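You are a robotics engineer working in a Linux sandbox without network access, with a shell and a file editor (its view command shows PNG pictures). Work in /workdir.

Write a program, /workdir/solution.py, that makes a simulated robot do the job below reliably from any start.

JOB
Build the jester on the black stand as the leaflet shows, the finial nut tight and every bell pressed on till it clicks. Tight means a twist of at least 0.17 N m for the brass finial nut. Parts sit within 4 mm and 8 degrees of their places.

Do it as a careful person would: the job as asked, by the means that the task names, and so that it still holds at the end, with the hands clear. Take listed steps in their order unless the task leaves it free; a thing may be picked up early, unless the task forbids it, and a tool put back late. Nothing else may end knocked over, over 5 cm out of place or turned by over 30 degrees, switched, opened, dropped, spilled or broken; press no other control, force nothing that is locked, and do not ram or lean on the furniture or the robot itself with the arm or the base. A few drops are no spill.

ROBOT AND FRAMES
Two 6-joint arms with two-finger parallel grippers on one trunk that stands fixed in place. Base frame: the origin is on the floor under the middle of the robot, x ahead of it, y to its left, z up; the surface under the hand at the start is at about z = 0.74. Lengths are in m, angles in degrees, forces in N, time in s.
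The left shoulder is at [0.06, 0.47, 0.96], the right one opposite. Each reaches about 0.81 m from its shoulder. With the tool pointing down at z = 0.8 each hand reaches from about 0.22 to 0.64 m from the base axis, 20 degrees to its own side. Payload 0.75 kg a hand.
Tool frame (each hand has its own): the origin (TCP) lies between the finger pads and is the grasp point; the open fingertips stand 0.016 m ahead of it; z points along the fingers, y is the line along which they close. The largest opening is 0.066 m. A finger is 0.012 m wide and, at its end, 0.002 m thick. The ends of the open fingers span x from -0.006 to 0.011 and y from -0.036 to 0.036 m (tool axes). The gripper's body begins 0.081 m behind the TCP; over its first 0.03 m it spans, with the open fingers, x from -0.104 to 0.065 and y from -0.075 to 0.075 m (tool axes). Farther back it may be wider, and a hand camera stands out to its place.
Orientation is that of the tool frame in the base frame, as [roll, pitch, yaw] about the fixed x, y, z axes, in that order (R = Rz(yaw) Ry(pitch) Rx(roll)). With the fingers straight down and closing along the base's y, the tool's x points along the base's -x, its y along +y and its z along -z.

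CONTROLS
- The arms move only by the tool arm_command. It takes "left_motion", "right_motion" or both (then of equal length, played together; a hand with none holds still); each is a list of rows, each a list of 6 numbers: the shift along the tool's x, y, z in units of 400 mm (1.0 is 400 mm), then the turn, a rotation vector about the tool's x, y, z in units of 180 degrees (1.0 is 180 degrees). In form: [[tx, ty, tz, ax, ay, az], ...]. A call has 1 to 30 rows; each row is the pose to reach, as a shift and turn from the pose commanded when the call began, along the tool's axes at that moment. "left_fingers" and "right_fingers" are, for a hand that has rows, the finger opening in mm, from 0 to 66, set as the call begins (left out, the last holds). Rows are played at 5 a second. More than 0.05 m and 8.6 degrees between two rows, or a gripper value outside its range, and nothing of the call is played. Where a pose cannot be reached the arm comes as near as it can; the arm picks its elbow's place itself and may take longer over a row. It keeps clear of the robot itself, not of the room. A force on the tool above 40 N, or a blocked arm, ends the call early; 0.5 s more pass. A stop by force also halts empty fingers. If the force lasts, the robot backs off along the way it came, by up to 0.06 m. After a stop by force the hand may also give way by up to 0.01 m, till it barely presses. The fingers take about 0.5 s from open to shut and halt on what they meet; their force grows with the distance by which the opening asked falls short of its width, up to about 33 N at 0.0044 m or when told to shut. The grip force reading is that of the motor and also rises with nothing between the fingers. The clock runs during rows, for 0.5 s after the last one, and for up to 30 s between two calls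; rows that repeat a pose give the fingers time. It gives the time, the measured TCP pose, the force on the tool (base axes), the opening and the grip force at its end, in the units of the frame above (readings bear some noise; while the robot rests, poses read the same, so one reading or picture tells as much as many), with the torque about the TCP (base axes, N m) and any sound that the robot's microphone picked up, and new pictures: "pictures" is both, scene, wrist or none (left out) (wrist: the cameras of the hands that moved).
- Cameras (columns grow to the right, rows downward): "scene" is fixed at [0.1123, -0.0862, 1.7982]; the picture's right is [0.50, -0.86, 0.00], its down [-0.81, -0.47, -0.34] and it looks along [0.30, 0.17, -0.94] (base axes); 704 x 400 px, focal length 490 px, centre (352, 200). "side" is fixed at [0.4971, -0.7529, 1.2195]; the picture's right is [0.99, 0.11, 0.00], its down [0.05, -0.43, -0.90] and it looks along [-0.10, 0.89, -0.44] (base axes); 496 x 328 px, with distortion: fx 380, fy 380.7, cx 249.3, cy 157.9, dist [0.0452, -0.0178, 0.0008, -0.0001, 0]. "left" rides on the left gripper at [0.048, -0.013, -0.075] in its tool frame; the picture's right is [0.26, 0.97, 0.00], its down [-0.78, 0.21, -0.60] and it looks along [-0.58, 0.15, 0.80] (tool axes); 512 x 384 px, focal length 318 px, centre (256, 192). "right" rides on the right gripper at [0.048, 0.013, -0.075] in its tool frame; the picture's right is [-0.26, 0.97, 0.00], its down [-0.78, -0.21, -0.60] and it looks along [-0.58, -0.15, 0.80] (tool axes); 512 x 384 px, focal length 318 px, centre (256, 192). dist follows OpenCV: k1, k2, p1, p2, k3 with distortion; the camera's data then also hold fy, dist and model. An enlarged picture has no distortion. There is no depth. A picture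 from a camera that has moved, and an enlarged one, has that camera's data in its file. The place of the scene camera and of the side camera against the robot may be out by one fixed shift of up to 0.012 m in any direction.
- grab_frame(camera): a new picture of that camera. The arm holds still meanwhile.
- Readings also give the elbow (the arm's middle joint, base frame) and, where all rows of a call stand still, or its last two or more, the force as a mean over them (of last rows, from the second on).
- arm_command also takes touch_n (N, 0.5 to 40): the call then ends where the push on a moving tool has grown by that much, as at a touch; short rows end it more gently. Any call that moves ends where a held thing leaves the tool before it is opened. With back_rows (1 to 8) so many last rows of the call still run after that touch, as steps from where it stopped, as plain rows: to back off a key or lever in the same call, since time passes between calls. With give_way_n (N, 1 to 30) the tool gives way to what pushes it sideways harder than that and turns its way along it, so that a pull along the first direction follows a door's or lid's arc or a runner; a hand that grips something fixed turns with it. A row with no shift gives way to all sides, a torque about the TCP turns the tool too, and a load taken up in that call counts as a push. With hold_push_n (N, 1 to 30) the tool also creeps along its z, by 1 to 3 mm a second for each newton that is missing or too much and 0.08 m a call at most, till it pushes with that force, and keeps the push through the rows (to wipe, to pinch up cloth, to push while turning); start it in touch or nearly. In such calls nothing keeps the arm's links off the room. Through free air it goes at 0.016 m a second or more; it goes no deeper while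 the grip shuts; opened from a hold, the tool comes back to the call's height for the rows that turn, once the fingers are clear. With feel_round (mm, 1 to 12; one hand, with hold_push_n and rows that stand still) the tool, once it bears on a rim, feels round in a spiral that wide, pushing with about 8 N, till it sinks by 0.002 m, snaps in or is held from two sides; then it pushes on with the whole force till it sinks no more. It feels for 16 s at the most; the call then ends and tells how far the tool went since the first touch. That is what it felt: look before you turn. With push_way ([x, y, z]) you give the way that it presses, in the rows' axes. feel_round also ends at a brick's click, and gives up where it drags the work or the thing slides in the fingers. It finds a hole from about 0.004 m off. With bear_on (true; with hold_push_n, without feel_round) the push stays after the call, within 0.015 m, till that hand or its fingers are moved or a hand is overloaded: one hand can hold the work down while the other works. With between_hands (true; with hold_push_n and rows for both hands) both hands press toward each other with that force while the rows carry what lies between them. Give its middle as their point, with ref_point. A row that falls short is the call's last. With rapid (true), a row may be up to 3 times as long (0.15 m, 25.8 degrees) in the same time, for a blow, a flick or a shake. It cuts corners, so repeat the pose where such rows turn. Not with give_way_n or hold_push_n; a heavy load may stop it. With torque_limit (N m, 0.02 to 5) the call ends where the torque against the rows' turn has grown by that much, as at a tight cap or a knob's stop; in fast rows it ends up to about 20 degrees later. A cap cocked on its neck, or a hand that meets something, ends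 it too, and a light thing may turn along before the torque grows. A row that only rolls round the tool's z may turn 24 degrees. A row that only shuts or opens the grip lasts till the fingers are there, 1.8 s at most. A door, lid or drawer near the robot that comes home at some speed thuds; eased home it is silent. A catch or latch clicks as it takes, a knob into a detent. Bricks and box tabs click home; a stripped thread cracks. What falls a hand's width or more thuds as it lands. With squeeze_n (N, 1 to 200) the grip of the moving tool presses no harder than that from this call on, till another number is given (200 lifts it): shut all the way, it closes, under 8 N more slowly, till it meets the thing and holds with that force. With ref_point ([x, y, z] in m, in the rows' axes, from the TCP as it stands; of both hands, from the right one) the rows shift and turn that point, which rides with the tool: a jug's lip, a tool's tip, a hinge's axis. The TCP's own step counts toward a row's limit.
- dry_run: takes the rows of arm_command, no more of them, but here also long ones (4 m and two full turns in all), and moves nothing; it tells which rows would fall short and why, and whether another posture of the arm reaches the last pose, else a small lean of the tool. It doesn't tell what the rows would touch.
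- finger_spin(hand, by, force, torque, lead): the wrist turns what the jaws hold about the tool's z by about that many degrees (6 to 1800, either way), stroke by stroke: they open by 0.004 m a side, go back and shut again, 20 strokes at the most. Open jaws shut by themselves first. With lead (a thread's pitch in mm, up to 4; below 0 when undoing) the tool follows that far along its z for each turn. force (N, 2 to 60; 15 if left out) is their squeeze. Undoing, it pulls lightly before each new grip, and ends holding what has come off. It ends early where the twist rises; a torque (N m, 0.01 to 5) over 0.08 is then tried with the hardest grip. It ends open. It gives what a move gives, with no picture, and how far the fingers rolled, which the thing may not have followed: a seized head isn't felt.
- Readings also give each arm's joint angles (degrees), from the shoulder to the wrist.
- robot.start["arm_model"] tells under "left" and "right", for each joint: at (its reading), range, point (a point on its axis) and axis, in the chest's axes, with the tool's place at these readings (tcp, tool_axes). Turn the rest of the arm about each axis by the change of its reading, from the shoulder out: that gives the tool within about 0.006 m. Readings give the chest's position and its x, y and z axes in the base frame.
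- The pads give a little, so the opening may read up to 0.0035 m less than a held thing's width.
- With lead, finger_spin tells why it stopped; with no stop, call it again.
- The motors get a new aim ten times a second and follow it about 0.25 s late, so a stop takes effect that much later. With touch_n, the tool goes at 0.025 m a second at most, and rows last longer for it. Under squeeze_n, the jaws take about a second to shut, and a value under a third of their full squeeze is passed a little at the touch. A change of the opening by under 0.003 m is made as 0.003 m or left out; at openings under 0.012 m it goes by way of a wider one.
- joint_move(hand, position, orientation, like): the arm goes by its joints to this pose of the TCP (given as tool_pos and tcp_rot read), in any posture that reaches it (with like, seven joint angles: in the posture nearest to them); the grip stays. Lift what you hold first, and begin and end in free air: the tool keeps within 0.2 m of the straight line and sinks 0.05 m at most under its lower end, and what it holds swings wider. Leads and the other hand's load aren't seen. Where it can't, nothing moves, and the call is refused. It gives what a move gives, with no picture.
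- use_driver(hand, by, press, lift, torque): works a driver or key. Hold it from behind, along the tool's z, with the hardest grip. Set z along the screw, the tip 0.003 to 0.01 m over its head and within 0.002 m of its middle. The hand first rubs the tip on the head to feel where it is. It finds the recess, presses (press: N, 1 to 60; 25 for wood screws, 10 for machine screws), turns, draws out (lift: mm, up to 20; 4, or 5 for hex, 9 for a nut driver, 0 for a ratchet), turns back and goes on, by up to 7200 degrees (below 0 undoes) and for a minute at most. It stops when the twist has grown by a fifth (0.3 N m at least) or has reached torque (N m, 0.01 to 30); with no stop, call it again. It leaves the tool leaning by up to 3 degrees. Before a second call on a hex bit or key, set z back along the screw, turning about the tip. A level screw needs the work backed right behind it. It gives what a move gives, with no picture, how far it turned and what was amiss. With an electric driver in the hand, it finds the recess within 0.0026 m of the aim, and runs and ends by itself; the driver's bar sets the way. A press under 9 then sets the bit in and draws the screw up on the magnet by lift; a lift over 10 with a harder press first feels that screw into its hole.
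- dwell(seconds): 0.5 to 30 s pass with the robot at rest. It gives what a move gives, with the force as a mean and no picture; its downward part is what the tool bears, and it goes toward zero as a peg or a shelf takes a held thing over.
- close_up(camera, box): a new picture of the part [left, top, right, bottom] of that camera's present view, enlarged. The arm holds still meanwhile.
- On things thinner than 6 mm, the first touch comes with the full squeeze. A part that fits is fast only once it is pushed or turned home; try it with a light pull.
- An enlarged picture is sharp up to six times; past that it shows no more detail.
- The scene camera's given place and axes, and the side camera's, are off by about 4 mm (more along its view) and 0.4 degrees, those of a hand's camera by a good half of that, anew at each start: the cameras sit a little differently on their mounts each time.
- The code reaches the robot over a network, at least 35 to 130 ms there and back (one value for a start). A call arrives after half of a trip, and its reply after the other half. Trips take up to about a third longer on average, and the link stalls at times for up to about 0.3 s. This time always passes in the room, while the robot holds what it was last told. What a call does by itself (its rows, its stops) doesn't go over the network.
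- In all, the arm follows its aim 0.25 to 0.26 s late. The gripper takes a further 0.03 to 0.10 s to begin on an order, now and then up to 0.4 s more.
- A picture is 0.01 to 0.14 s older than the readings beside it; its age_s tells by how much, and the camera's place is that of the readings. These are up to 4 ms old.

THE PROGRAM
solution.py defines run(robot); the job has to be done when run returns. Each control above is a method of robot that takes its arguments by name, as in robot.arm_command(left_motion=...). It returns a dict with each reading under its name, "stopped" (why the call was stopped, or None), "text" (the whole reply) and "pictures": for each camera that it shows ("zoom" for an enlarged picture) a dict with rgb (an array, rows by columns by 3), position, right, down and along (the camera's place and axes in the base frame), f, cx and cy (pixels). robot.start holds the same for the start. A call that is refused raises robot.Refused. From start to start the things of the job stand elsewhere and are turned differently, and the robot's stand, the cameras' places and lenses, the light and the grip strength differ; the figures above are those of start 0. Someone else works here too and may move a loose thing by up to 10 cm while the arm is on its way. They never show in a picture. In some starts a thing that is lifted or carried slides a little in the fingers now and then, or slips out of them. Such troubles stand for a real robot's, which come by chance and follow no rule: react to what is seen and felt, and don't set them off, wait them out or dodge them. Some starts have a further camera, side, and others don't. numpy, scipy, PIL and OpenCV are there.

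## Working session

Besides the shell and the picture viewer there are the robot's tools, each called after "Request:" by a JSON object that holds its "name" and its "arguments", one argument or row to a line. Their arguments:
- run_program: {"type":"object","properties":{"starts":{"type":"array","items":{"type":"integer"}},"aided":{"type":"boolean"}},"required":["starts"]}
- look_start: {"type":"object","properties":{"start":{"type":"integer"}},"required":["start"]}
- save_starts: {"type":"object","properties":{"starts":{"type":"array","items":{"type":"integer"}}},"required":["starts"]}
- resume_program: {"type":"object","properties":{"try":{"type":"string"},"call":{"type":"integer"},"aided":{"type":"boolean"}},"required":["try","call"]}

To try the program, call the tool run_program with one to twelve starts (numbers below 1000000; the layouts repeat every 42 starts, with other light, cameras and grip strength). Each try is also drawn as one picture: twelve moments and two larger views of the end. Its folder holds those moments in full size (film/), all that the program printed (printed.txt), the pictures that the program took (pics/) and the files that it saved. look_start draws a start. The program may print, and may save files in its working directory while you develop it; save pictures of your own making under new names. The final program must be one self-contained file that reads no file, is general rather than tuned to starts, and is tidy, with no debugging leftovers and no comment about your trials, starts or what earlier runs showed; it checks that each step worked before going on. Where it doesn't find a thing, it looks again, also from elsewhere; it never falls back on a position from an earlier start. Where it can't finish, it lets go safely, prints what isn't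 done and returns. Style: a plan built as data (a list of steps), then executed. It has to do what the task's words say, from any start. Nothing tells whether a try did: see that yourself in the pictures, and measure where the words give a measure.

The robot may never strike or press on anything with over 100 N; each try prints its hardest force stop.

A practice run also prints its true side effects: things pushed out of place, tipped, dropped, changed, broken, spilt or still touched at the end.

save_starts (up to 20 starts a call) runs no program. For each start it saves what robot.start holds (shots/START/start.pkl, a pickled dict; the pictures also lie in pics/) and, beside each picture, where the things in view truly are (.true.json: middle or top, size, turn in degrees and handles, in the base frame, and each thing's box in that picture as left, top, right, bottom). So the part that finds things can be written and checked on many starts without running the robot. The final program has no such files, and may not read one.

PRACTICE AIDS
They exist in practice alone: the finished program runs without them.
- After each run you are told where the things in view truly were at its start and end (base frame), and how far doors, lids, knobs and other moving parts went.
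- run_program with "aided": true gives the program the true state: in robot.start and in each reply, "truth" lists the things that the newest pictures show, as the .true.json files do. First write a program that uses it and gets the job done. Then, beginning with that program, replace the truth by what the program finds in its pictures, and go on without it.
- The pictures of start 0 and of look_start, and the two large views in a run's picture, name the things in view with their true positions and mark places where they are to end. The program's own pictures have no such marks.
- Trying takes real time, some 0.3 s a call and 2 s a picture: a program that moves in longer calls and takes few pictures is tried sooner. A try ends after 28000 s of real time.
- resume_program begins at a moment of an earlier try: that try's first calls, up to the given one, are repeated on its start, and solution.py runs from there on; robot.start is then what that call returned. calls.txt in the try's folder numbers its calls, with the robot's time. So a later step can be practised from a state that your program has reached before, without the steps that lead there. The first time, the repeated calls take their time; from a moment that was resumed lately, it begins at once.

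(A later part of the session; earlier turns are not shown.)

View /workdir/v/a.png

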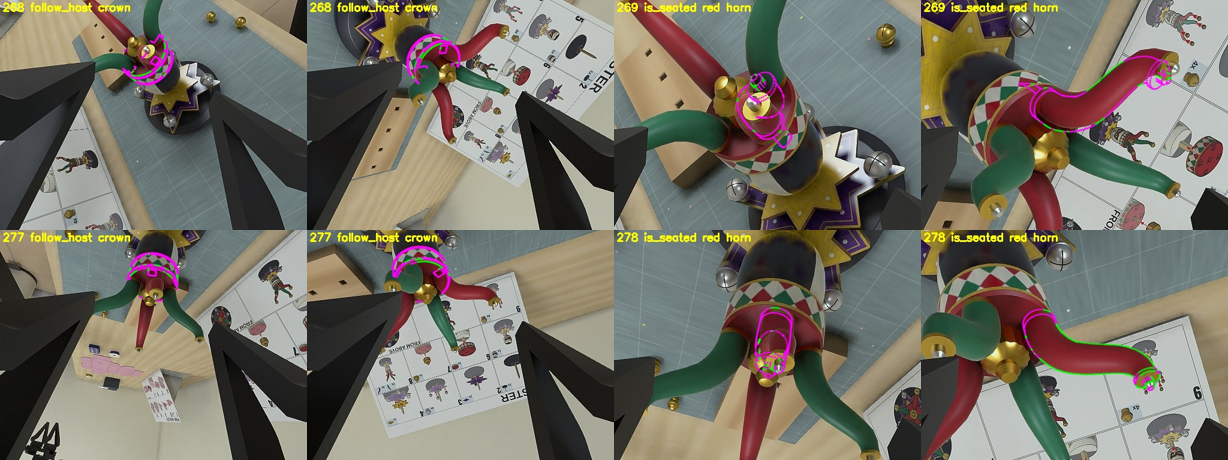

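```bash
cd /workdir && ls && wc -l src/*.py && cat exp/o.py && cat b.sh && cat exp/thumb.py
```

```text
ar.sh
b.sh
e1.py
e2.py
e3.py
e39.py
e39b.py
e39c.py
e4.py
e5.py
ed.py
exp
f.sh
last.sh
lg.sh
lib.py
m0.py
m0.txt
m1.py
m1.txt
m2.py
m2.txt
m3.py
m3.txt
m4.py
m4.txt
m5.py
m5.txt
m6.py
m6.txt
m7.py
m7.txt
m8.py
m8.txt
mk.sh
mock.py
mont.py
o1.txt
o2.txt
old
p1.py
p2.py
p3.py
p4.py
p5.py
p6.py
p7.py
pics
plot.py
q1.py
q10.py
q11.py
q12.py
q13.py
q14.py
q15.py
q16.py
q17.py
q18.py
q2.py
q3.py
q4.py
q5.py
q6.py
q7.py
q8.py
q9.py
r1.py
r2.py
r3.py
r4.py
runs
s1.py
s2.py
s3.py
s4.py
s5.py
s6.py
shots
solution.py
src
src_033
src_037
src_038
src_039
src_040
start0
sum.sh
t1.py
u1.py
u3.py
u4.py
v
xs.py
xs.sh
   124 src/a_geometry.py
   315 src/b_shapes.py
   118 src/c_chain.py
   196 src/d_picture.py
   156 src/e_fit.py
   181 src/f_arm.py
   238 src/g_bench.py
   173 src/h_search.py
   166 src/i_handling.py
   104 src/j_survey.py
   214 src/k_hands.py
   362 src/l_fitting.py
   122 src/m_nut.py
   174 src/n_plan.py
  2643 total
MAXSET=3; STOP='frill'
cd /workdir; cat src/?_*.py exp/dev0.py "$@" > solution.py && python3 -c "import ast;ast.parse(open('solution.py').read())"
_N=int((re.findall(r'_start(\d+)',os.getcwd())+[-1])[0]); _nb=[0]; _rng=np.random.default_rng(abs(_N))
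def thumb_presses(radius, height):
    heading, tilt, roll = lattice(range(0, 360, 20), range(0, 41, 8), range(0, 360, 15)).T * DEG
    half = radius * 0.58
    frames = shift(height * MM * Z) @ tool_axes(heading, tilt, roll) @ shift(-np.sqrt(radius**2 - half**2) * MM * Z - FINGERTIP)
    costs = (frames[:, 2, 0] / 0.15) ** 2 + (frames[:, 2, 1] / 0.4) ** 2
    widths = np.full(len(frames), 2 * half * MM)
    return Grasps(frames, widths, widths, costs)[costs < 8]
PRESSES={SILVER_BELL:thumb_presses(9.5,12.15),GOLD_BELL:thumb_presses(8.5,11.3)}
def pusher(arm,host,point):
    start=arm.pose; pinch=carry(start,point); lever=pinch-origin(host.pose); inward=-unit(lever*[1,1,0]); side=np.cross(Z,inward)
    def push(tag,force,share):
        moved=carry(arm.pose,point)-pinch
        way=share*unit(lever)[2]*ramp(moved@inward,3*MM,.5*MM)*inward-Z
        tool=frame(np.cross(lever,moved)/dot(lever,lever),pinch+moved*Z)@shift(-pinch)@start
        _ex(arm,arm.chain.joints(tool),point,np.array([force*way]*3)); M=np.array([inward,side,Z])
        print('    X',tag,force,share,_v(M@(carry(arm.pose,point)-pinch)/MM),'F',_v(M@arm.force),'w %.1f'%(arm.width/MM),'CLICK'*arm.clicked)
    return push,inward
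def thumb(g,share):
    B,bell,host=g.bench,g.thing,g.host
    g.arm.ease(); let_go(g.arm); bell.pose=g.seat@shift(1.3*MM*Z)
    c,gr,arm=cheapest((*best_grasp(Holds(B,a,bell,PRESSES[bell.kind],bell.pose,.01)),a) for a in B.arms)
    if c==np.inf: raise Setback('no thumb')
    bell.pose=reach_for(B,arm,bell,gr); arm.heard=g.arm.heard; g.arm=arm; o=B.other(arm)
    g.choose_vantages()
    try:
        if g.vantages: B.view(o,g.vantages[0])
    except NoWay: g.vantages=[]
    point=carry(inverse(gr.frame),bell.kind.shape.middle); push,inward=pusher(arm,host,point); T=arm.pose
    print('   THUMB',bell.kind.name,arm.side,'cost %.1f xz %.2f yz %.2f y.in %.2f'%(c,T[2,0],T[2,1],T[:3,1]@inward),_v((carry(inverse(T),bell.middle)-point)/MM),'#%d'%_k[0])
    def snap(name): show(name,[B.shoot(arm,bell.middle,.022)]+[B.shoot(o,bell.middle,.022) for _ in g.vantages[:1]],[])
    snap('thumb 0')
    for force in range(7,32,3):
        push('thumb',force,share); snap('thumb %d'%force)
        if arm.clicked or arm.width>gr.width+6*MM or norm(origin(arm.pose-T))>.013: break
    arm.ease(); arm.fingers(arm.width+8*MM); arm.glide(backed(arm.pose,.012),2*MM); snap('after')
    if not arm.clicked: raise Setback('thumb failed')
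def click_on(g):
    _nb[0]+=1; n=_nb[0]+_N
    for attempt in range(5):
        g.enter()
        if g.arm.clicked: return
        g.take_bearings()
        if norm(g.miss[:2])<(1.3+.4*attempt)*MM and g.slip<10*DEG and not g.is_awry and g.height<g.place.entry+(1+attempt)*MM:
            if g.height>3*MM or g.bench.setbacks>1:
                press_bell(g,13 if g.height>3*MM else 19)
                if g.arm.clicked: return
            else:
                if n%2:
                    push,_=pusher(g.arm,g.host,PINCH)
                    for force in (7,9,11,13):
                        for share in _rng.permutation([-.1,.2,.5,.8]) if g.thing.kind is GOLD_BELL else [.5,.5]:
                            push('held',force,share)
                            if g.arm.clicked: return
                        check_grip(g.bench,g.arm)
                        if g.slip>12*DEG or norm(g.creep)>2.5*MM: break
                    g.arm.ease(); g.take_bearings()
                if g.height<3*MM and norm(g.miss[:2])<2*MM: return thumb(g,[0,.25,.5][n//2%3])
        g.lift()
        if g.is_awry: break
    raise Setback('the %s does not click' % g.thing.kind.name)
for _s in PLAN:
    for _p in _s.places:
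        if _p.kind in BELLS: _p.fasten=click_on
```

```bash
cd /workdir && cat src/l_fitting.py src/n_plan.py
```

```text
# ---------------------------------------------------------------- measuring what is built

def follow_host(bench, host, pictures):
    """Notes where whole pictures show a built thing; tells whether they do."""
    tilt = 0 if host.kind is STAND else 2
    freedom = free([2.5 * MM, 2.5 * MM, tilt * MM], [tilt, tilt, 2 * tilt], about=host.middle - origin(host.pose))
    seen = bench.refit(host, freedom, pictures)
    if seen.share > 0.45 * host.kind.clarity:
        bench.follow(host, seen.pose)
    return seen.share > 0.45 * host.kind.clarity


def likeliest_pose(search, stand, built):
    """The pose of the stand, near the supposed one, at which the paints of what is built get most votes."""
    points, paints = [], []
    for thing in built:
        shape = thing.kind.shape
        shown = (shape.paints == thing.kind.paint) & (shape.normals[:, 2] > -0.3)
        points.extend(carry(inverse(stand.pose) @ thing.pose, thinned(shape.skin[shown[shape.skin_faces]], 9 * MM)))
        paints += [thing.kind.paint] * (len(points) - len(paints))
    weights = np.where(np.equal(paints, DARK), 0.3, 1)

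    def best_of(poses):
        marks = sum(np.maximum(votes, 0) @ weights for _, votes in search.poll(paints, carry(poses, points)))
        return -marks.max(), poses[marks.argmax()]

    pose = stand.pose
    for steps in (np.arange(-130, 131, 10) * MM, np.arange(-14, 15, 2) * MM):
        poses = shift(lattice(steps, steps, [0])) @ pose
        pose = cheapest(best_of(poses @ spin) for spin in turn(Z, np.arange(-45, 45, 5) * DEG))[1]
    return pose


def find_stand(bench, arm):
    """Looks from afar for the stand with all that is on it."""
    stand = bench.those(STAND)[0]
    before, built = stand.pose, [thing for thing in bench.things if thing.host or thing is stand]
    base = next((thing for thing in built if thing.kind is RUFF), stand)
    others = [thing for thing in bench.things if thing not in built]
    search = Search(bench, bench.views(arm, base, 30, radius=0.22)[0], others)
    bench.move(stand, likeliest_pose(search, stand, built))
    pictures = bench.views(arm, base, 42)[1]
    for _ in range(2):
        seen = bench.refit(base, free([3 * MM, 3 * MM, 0], [0, 0, 4 * (base is not stand)]), pictures)
        bench.move(stand, seen.pose @ inverse(base.pose) @ stand.pose)
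    if seen.share < 0.45 * base.kind.clarity:
        bench.move(stand, before)
    follow_face(bench, arm)


def follow_face(bench, arm):
    """Settles by the head's white half, if that is on, which of its four ways the stand is turned."""
    for head in [head for head in bench.those(HEAD) if head.host]:
        lights, whites = [], []
        for picture in bench.views(arm, head, 45, radius=0.07)[0]:
            uv = picture.pixels(4)
            faces = np.array([nearest_faces(picture, [(HEAD.shape, pose)], uv) for pose in head.pose @ spins(4)])
            seen = faces[0, 0] < nearest_faces(picture, bench.bodies(head) + picture.hands, uv)[0]
            lights.extend(sample(picture.rgb, uv).min(1)[seen])
            whites.extend(faces[:, 1, seen].T == WHITE)
        bench.move(head.host, head.host.pose @ spins(4)[np.argmax((lights - np.mean(lights)) @ whites)])


def sight_host(bench, arm, host, mouth):
    """Measures where a built thing is, above all round its point that is to take the next one."""
    kind = host.kind
    for _ in range(2):
        point = carry(host.pose, mouth)
        whole, close = bench.views(arm, host, 42, point, 0.03 if kind is STAND else 0.022)
        if not follow_host(bench, host, whole):
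            find_stand(bench, arm)
        if norm(carry(host.pose, mouth) - point) < 8 * MM:
            break
    seen = bench.refit(host, free([1.2 * MM, 1.2 * MM, 0.7 * MM], [0, 0, 2]), close)
    if kind in (STAND, CROWN):
        starts = host.pose @ turn(Z, np.arange(-40, 41, 10) * DEG)
        seen = seen.or_else(bench.refit(host, free([1.5 * MM, 1.5 * MM, 0.7 * MM], [0, 0, 5]), close, starts), 1.05)
    if seen.share < 0.4 * kind.clarity:
        raise Setback('the %s is not where it was' % kind.name)
    bench.follow(host, seen.pose)


def is_seated(bench, arm, thing, host, seat):
    """Looks whether a thing is on its seat; notes its pose if it is near."""
    thing.pose = host.pose @ seat
    whole, close = bench.views(arm, thing, 45)
    follow_host(bench, host, whole)
    thing.pose = seat = host.pose @ seat
    seen = bench.refit(thing, free([1.5 * MM, 1.5 * MM, 3 * MM], 3, about=thing.middle - origin(seat)), close)
    off = gap(seat, seen.pose) * np.r_[[1] * 5, thing.kind.symmetry != ROUND]
    thing.pose = seen.pose
    return seen.share > 0.45 * thing.kind.clarity and norm(off[:3]) < 3.5 * MM and norm(off[3:]) < 10 * DEG


# ---------------------------------------------------------------- fitting things on

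HOVER = 0.012
WRIGGLES = np.array([4 * Z, -4 * Z, 3 * X, 3 * Y, -3 * X, -3 * Y, 8 * Z, -8 * Z]) * DEG


def align(bench, picture, thing, least):
    """Shifts a picture's camera so that it shows a thing where that is known to be; tells whether it shows it."""
    picture.slack, picture.doubt = EXACT, 3 * MM
    seen = bench.refit(thing, free([2 * MM, 2 * MM, 0], 0, picture.pose), [picture], shape=SLIT_BELLS.get(thing.kind))
    picture.pose = shift(origin(thing.pose - seen.pose)) @ picture.pose
    return seen.share > least * thing.kind.clarity and seen.length > 0.015


class Guide:
    """Moves a held thing along the vertical through its seat; heights count from there."""

    def __init__(self, bench, arm, place, host):
        self.bench, self.arm, self.thing, self.place, self.host = bench, arm, arm.held, place, host
        self.offset, self.twist = np.zeros(3), np.zeros(3)
        self.turn, self.vantages = None, []
        self.first_grip = self.lined_grip = arm.grip
        arm.heard = ''

    @property
    def seat(self):
        return self.host.pose @ self.turn

    @property
    def point(self):
        return carry(self.arm.grip, self.place.tip)

    @property
    def miss(self):
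        return carry(self.arm.pose, self.point) - carry(self.seat, self.place.tip)

    @property
    def height(self):
        return self.miss[2]

    @property
    def is_astray(self):
        """Whether the thing has slid off beside a small seat."""
        return self.host.kind is not STAND and norm(self.miss[:2]) > 10 * MM

    @property
    def is_deep(self):
        """Whether the thing is so far on that it may be let go."""
        return self.arm.clicked or self.height < min(self.place.entry - 8 * MM, 0.03) and not self.is_astray

    @property
    def slip(self):
        """How far the thing has tipped in the fingers since it was lined up."""
        return norm(self.arm.grip[:3, 2] - self.lined_grip[:3, 2])

    @property
    def creep(self):
        """How far the thing has slid in the fingers since it was taken."""
        return carry(self.arm.grip - self.first_grip, self.thing.kind.shape.middle)

    @property
    def is_awry(self):
        """Whether a push might drive the thing out of the fingers."""
        return abs(self.creep[0]) > 2.5 * MM or abs(self.creep[2]) > 7 * MM

    def tool(self, height):
        tip = nudged(self.seat @ shift(self.place.tip), np.r_[self.offset + height * Z, self.twist])
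        spin = rotvec_of(inverse(self.arm.grip) @ self.lined_grip)[2] * (self.thing.kind.symmetry == ROUND)
        return tip @ shift(-self.place.tip) @ inverse(self.arm.grip @ turn(Z, spin))

    def line_up(self):
        """Brings the thing over its seat, and for a small seat the other hand's camera beside it."""
        bench, arm, place, host = self.bench, self.arm, self.place, self.host
        cost, seat = Holds(bench, arm, self.thing, present_grasp(arm), host.pose @ place.turns, place.rise).best(0)
        if cost == np.inf or self.thing.kind in BELLS and arm.grip[2, 2] > -0.5:
            raise Setback('the %s cannot be seated as it is held' % self.thing.kind.name)
        self.turn, self.lined_grip = inverse(host.pose) @ seat, arm.grip
        bench.make_way_for(arm)
        bench.travel(arm, arm.chain.joints(self.tool(place.rise)))
        arm.settle(self.tool(place.entry + HOVER), -Z, self.point, 0.8 * MM)
        self.choose_vantages()
        self.take_bearings()

    def choose_vantages(self):
        """Finds postures from which the other hand's camera sees a small seat from new sides."""
        other, mouth = self.bench.other(self.arm), carry(self.host.pose, self.place.mouth)
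        self.vantages, camera = [], self.arm.pose @ self.arm.chain.lens
        with contextlib.suppress(Setback):
            for aside in (90, 65)[:(self.host.kind is not STAND) + (self.thing.kind in HORNS)]:
                ways = swing(tool_axes(azimuth(mouth - origin(camera)) + np.array([-aside, aside]) * DEG, 59 * DEG), Z)
                self.vantages.append(self.bench.vantage(other, [self.host, self.thing], ways, mouth + 8 * MM * Z, 0.018))
                camera = other.chain.predict(self.vantages[-1])[0]

    def side_views(self):
        """The other hand's pictures of the seat that show the thing too."""
        other, pictures = self.bench.other(self.arm), []
        for posture in sorted(self.vantages, key=lambda q: norm(q - other.goal)):
            with contextlib.suppress(NoWay):
                if norm(posture - other.goal) > DEG:
                    self.bench.view(other, posture)
                pictures.append(self.bench.shoot(other, carry(self.host.pose, self.place.mouth) + HOVER * Z, 0.03))
        return [picture for picture in pictures if align(self.bench, picture, self.thing, 0.3)]

    def take_bearings(self):
        """Sees how the thing sits in the fingers, and just where its seat is from there."""
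        bench, arm, host = self.bench, self.arm, self.host
        mouth, held = carry(host.pose, self.place.mouth), check_grip(bench, arm)
        pictures = [bench.shoot(arm) if host.kind is STAND else bench.shoot(arm, mouth, 0.022)]
        pictures[0].slack = EXACT
        sides = self.side_views()
        if sides:
            for side in sides:
                side.slack = MM
            fit_grip(bench, arm, [held] + sides)
            pictures += [side for side in sides if align(bench, side, self.thing, 0.4)]
        seen = bench.refit(host, free([1.2 * MM, 1.2 * MM, 0.9 * MM], [0, 0, 1]), pictures)
        if self.thing.kind in BELLS:
            starts = shift([-8 * MM * Z, -4 * MM * Z, 0 * Z, 4 * MM * Z, self.miss]) @ host.pose
            freedom = free([MM, MM, 2 * MM], 2, about=mouth - origin(host.pose))
            seen = seen.or_else(bench.refit(host, freedom, pictures, starts), 1.5)
        if host.kind is CROWN:
            starts = host.pose @ turn(Z, np.arange(-16, 17, 8) * DEG)
            seen = seen.or_else(bench.refit(host, free([3 * MM, 3 * MM, MM], [0, 0, 4]), pictures, starts), 1.1)
        if seen.share > 0.5 * host.kind.clarity and host.kind is not STAND:
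            bench.follow(host, seen.pose)
        elif seen.share < 0.25 * host.kind.clarity and seen.length > 0.05 * seen.share:
            raise Setback('the %s has moved' % host.kind.name)

    def press(self, force):
        self.arm.exert(self.arm.q, self.point, np.outer([-force] * 3, Z))

    def wriggle(self):
        """Turns the caught thing this way and that under a push; stays at a turn that lets it sink, if one does."""
        arm, height, twist = self.arm, self.height, self.twist
        self.offset = self.miss * [1, 1, 0]
        for self.twist in np.r_[twist + WRIGGLES, [twist]]:
            arm.play(arm.led(arm.line(self.tool(height)), arm.load(self.point, -8 * Z)))
            if self.height < height - 2 * MM:
                return True
        return False

    def urge(self, goal, forces):
        for force in forces:
            self.press(force)
            if self.height < goal + 1.4 * MM or self.arm.clicked or self.is_astray:
                return True
        return False

    def sink(self, height, stride):
        """Goes down stride by stride, pressing and wriggling where the thing hangs back; False if it is held up."""
        goal, gentle = self.height, (5, 8) if self.thing.kind in (NUT, *HORNS) else (6, 11)
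        while goal > height and not self.is_astray:
            goal = max(height, min(goal, self.height) - stride)
            self.arm.glide(self.tool(goal), max(2 * MM, stride / 5))
            if self.height > goal + 2.5 * MM and not self.urge(goal, gentle):
                caught = self.height < self.place.entry - 4 * MM
                if caught and self.wriggle():
                    goal = self.height
                elif not (self.is_deep and self.urge(goal, (18, 25))):
                    return False
        return not self.is_astray

    def lift(self):
        self.arm.ease()
        self.arm.slide((self.place.entry + HOVER - self.height) * Z, 3 * MM)
        self.arm.take_aim()
        self.twist = np.zeros(3)
        self.take_bearings()

    def enter(self):
        """Gets the thing started: where it lands on the rim, it is lifted and tried at the next likeliest place."""
        entry, places = self.place.entry, lattice(*[np.arange(-4, 4.1, 0.25) * MM] * 2, [0])
        belief = np.exp(-dot(places, places) / (2 * (1.3 * MM) ** 2))
        for _ in range(10):
            if self.slip > 8 * DEG:
                self.line_up()
                continue
            self.offset = places[belief.argmax()]
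            self.arm.settle(self.tool(entry + 4 * MM), -Z, self.point)
            if self.sink(max(0, entry - 22 * MM), 10 * MM if entry < 8 * MM else 7 * MM) or self.is_deep:
                return
            for tried in (self.offset, self.miss):
                belief *= 1 - 0.65 * np.exp(-(norm((places - tried)[:, :2], axis=1) / (1.1 * MM)) ** 4)
            self.lift()
        raise Setback('the %s does not go on' % self.thing.kind.name)


def slide_home(guide):
    guide.enter()
    if not guide.sink(0, 15 * MM) and not guide.is_deep:
        raise Setback('the %s jams' % guide.thing.kind.name)
    for force in (6, 12):
        guide.press(force)


def set_on_thread(guide):
    """Sets the nut on the tip of the thread, till the cameras show it resting there squarely."""
    for _ in range(4):
        guide.enter()
        guide.press(7)
        guide.take_bearings()
        if guide.height < 3 * MM and norm(guide.miss[:2]) < 2 * MM and guide.slip < 8 * DEG:
            return guide.press(10)
        guide.lift()
    raise Setback('the nut does not sit on the thread')


def press_bell(guide, hardest):
    """Presses ever harder, toward the host's own seat and tipping along with it, till the bell clicks or slips."""
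    arm, start, creep = guide.arm, guide.arm.pose, guide.creep
    pinch = carry(start, PINCH)
    lever = pinch - origin(guide.host.pose)
    inward = -unit(lever * [1, 1, 0])
    for force, rocking in [(force, 0) for force in range(7, hardest + 1, 3)] + [(hardest - 2, 4)]:
        moved = carry(arm.pose, PINCH) - pinch
        way = 0.5 * unit(lever)[2] * ramp(moved @ inward, 3 * MM, 0.5 * MM) * inward - Z
        tool = frame(np.cross(lever, moved) / dot(lever, lever), pinch + moved * Z) @ shift(-pinch) @ start
        sideways = np.r_[ring_of(rocking, 8 if rocking else 1), np.zeros((2, 2))] @ [X, Y]
        arm.exert(arm.chain.joints(tool), PINCH, force * way + sideways)
        if not arm.clicked and force > 7:
            check_grip(guide.bench, arm)
        if arm.clicked or guide.slip > 16 * DEG or guide.is_awry or norm(guide.creep - creep) > 3 * MM:
            return


def is_fast(guide):
    """Tries by a light pull whether a bell is home although no click was heard."""
    arm, rest, start = guide.arm, guide.host.pose, guide.arm.pose
    for _ in range(2):
        if guide.height < 4.5 * MM:
            arm.slide((7 * MM - guide.height) * Z, 2 * MM)
    if origin(arm.pose - start)[2] < 3 * MM:
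        return False
    guide.take_bearings()
    if guide.height > 2.5 * MM or norm(guide.miss[:2]) > 2.5 * MM:
        return False
    guide.bench.follow(guide.host, rest)
    arm.glide(start, 2 * MM)
    guide.press(7)
    return True


def press_home(guide, attempt):
    """Presses a bell up to three times, as long as the cameras show it square on its pin; tells whether it is on."""
    for hardest in (19, 22, 25):
        guide.take_bearings()
        centred = norm(guide.miss[:2]) < (1.3 + 0.4 * attempt) * MM and guide.slip < 10 * DEG
        if not centred or guide.is_awry or guide.height > guide.place.entry + (1 + attempt) * MM:
            break
        caught = guide.height < 3 * MM
        press_bell(guide, hardest)
        if guide.arm.clicked or not caught or guide.slip > 10 * DEG:
            break
        guide.arm.glide(guide.tool(MM), 2 * MM)
    return guide.arm.clicked or is_fast(guide)


def click_on(guide):
    for attempt in range(5):
        guide.enter()
        if guide.arm.clicked or press_home(guide, attempt):
            return
        guide.lift()
        if guide.is_awry:
            break
    raise Setback('the %s does not click' % guide.thing.kind.name)


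# ---------------------------------------------------------------- the plan

@dataclass
class Place:
    """A seat for a kind of thing in its host's frame; entry: the height over it at which the two first meet."""
    kind: Kind
    host: Kind
    seat: np.ndarray
    entry: float
    fasten: object = slide_home

    @property
    def tip(self):
        """The point of the thing that meets its host first."""
        return -TENON * MM * Z * (self.kind in HORNS)

    @property
    def mouth(self):
        """The point of the host that the tip meets."""
        return carry(self.seat, self.tip + self.entry * Z)

    @property
    def rise(self):
        return self.entry + 0.018

    @property
    def turns(self):
        return self.seat @ spins(max(self.kind.symmetry, STAND.symmetry * (self.host is STAND)))


@dataclass
class Step:
    words: str
    action: object
    places: list


def on_post(kind, height):
    return [Place(kind, STAND, shift(height * MM * Z), (POST_TOP - height) * MM)]


def loose(bench, kind, place):
    """A loose thing of a kind: the one that is at the place already, or else the handiest."""
    if bench.misses(kind):
        look_for(bench, kind)
    return min((thing for thing in bench.those(kind) if not thing.host), key=lambda thing: (
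        norm(origin(thing.pose) - place) > 0.015,
        thing.tries + norm(thing.middle - bench.nearest_arm(thing.middle).chain.shoulder)))


def measure_stand(bench):
    """Finds out how the square post is turned."""
    stand = loose(bench, STAND, origin(bench.mat))
    try:
        sight_host(bench, bench.nearest_arm(stand.middle), stand, 0.14 * Z)
    except Setback:
        bench.forget(stand)
        raise


def clear_space(bench, place, stand):
    """Moves aside the small things that the ruff would cover, unless that proves too hard."""
    def is_covered(thing):
        skin = carry(inverse(stand.pose) @ thing.pose, thing.kind.shape.skin)
        return thing.kind.lean > 90 and norm(skin[:, :2], axis=1).min() < place.kind.shape.radius + 8 * MM

    for thing in list(filter(is_covered, bench.things)) * (bench.setbacks < 4):
        inspect(bench, thing)
        if is_covered(thing):
            relay(bench, thing)


def fell_into_place(bench, place, host):
    """Looks whether a thing that was lost over its place is there; tells whether that leaves nothing to do."""
    seat = origin(host.pose @ place.seat)
    lost = [thing for thing in bench.phantoms if thing.kind is place.kind and norm((origin(thing.pose) - seat)[:2]) < 0.04]
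    if lost and bench.misses(place.kind) and is_seated(bench, bench.nearest_arm(seat), lost[-1], host, place.seat):
        bench.phantoms.remove(lost[-1])
        bench.things.append(Thing(place.kind, lost[-1].pose, None if place.fasten is click_on else host))
        return place.fasten is not click_on
    return False


def fit_one(bench, place, host):
    """Fetches one thing, fastens it in its place and makes sure that it is there."""
    if fell_into_place(bench, place, host):
        return
    thing = loose(bench, place.kind, origin(host.pose @ place.seat))
    thing.tries += 1
    arm = fetch(bench, thing, host.pose @ place.turns, place.rise, lambda arm: sight_host(bench, arm, host, place.mouth))
    guide = Guide(bench, arm, place, host)
    guide.line_up()
    place.fasten(guide)
    arm.ease()
    let_go(arm)
    if thing.kind is HEAD:
        host.pose = guide.seat @ inverse(place.seat)
    thing.pose = host.pose @ place.seat
    if place.fasten is not click_on and not is_seated(bench, arm, thing, host, place.seat):
        raise Setback('the %s is not in its place' % thing.kind.name)
    thing.host = host


PLAN = [
    Step('clear the space round the stand', clear_space, on_post(RUFF, 38)),
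    Step('put the ruff on the post', fit_one, on_post(RUFF, 38)),
    Step('press the silver bells on the ruff', fit_one,
         [Place(SILVER_BELL, RUFF, shift(at * MM), PIN_LENGTH * MM, click_on) for at in RUFF_PINS]),
    Step('put the frill on the post', fit_one, on_post(FRILL, 54)),
    Step('put the head on the post', fit_one, on_post(HEAD, 67)),
    Step('put the crown on the post', fit_one, on_post(CROWN, 123)),
    Step('set the nut on the thread', fit_one, [Place(NUT, CROWN, shift(28 * MM * Z), 5 * MM, set_on_thread)]),
    Step('screw the nut tight', screw_tight, [Place(NUT, CROWN, shift(22 * MM * Z), 6 * MM)]),
    Step('stand the horns in the crown', fit_one,
         [Place(kind, CROWN, spin @ shift(CROWN_HOLE * MM), TENON * MM) for kind, spin in zip(HORNS * 2, spins(4))]),
    Step('press the gold bells on the horns', fit_one,
         [Place(GOLD_BELL, horn, shift(HORN_PIN * MM), PIN_LENGTH * MM, click_on) for horn in HORNS]),
]


def free_hands(bench):
    """After a setback: backs off, and sets down what is still held."""
    for arm in sorted(bench.arms, key=lambda arm: bool(arm.held)):
        arm.fingers(0 if arm.held else None)
        if arm.held and arm.is_empty:
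            bench.forget(arm.held)
            arm.held = None
        if arm.held:
            lift_off(bench, arm)
            with contextlib.suppress(Setback):
                check_grip(bench, arm)
            set_down(bench, arm)
        elif Room(bench, arm).clearance(arm.q, arm.width) < 0.012:
            let_go(arm)
        arm.take_aim()


def stand_back(bench):
    free_hands(bench)
    for arm in bench.arms:
        bench.park(arm)


def persist(bench, action, *arguments, tries=12):
    """Does something, starting afresh with free hands after each setback; tells whether it got done."""
    for bench.setbacks in range(tries):
        try:
            if bench.setbacks:
                free_hands(bench)
            action(bench, *arguments)
            return True
        except (Setback, bench.robot.Refused) as setback:
            print('Setback:', setback)
    return False


def carry_out(bench, step):
    """Fills a step's places, the farthest first, as the nearer things would be in the way."""
    shoulder = bench.nearest_arm(bench.those(STAND)[0].middle).chain.shoulder
    jobs = [(place, host) for place in step.places for host in bench.those(place.host)]
    jobs.sort(key=lambda job: -norm(origin(job[1].pose @ job[0].seat) - shoulder))
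    return all(persist(bench, step.action, *job) for job in jobs)


def run(robot):
    bench, to_do = Bench(robot), list(PLAN)
    if persist(bench, survey, tries=2) and persist(bench, measure_stand):
        while to_do and carry_out(bench, to_do[0]):
            print('Done:', to_do.pop(0).words)
    persist(bench, stand_back, tries=3)
    for step in to_do:
        print('Not done:', step.words)
```

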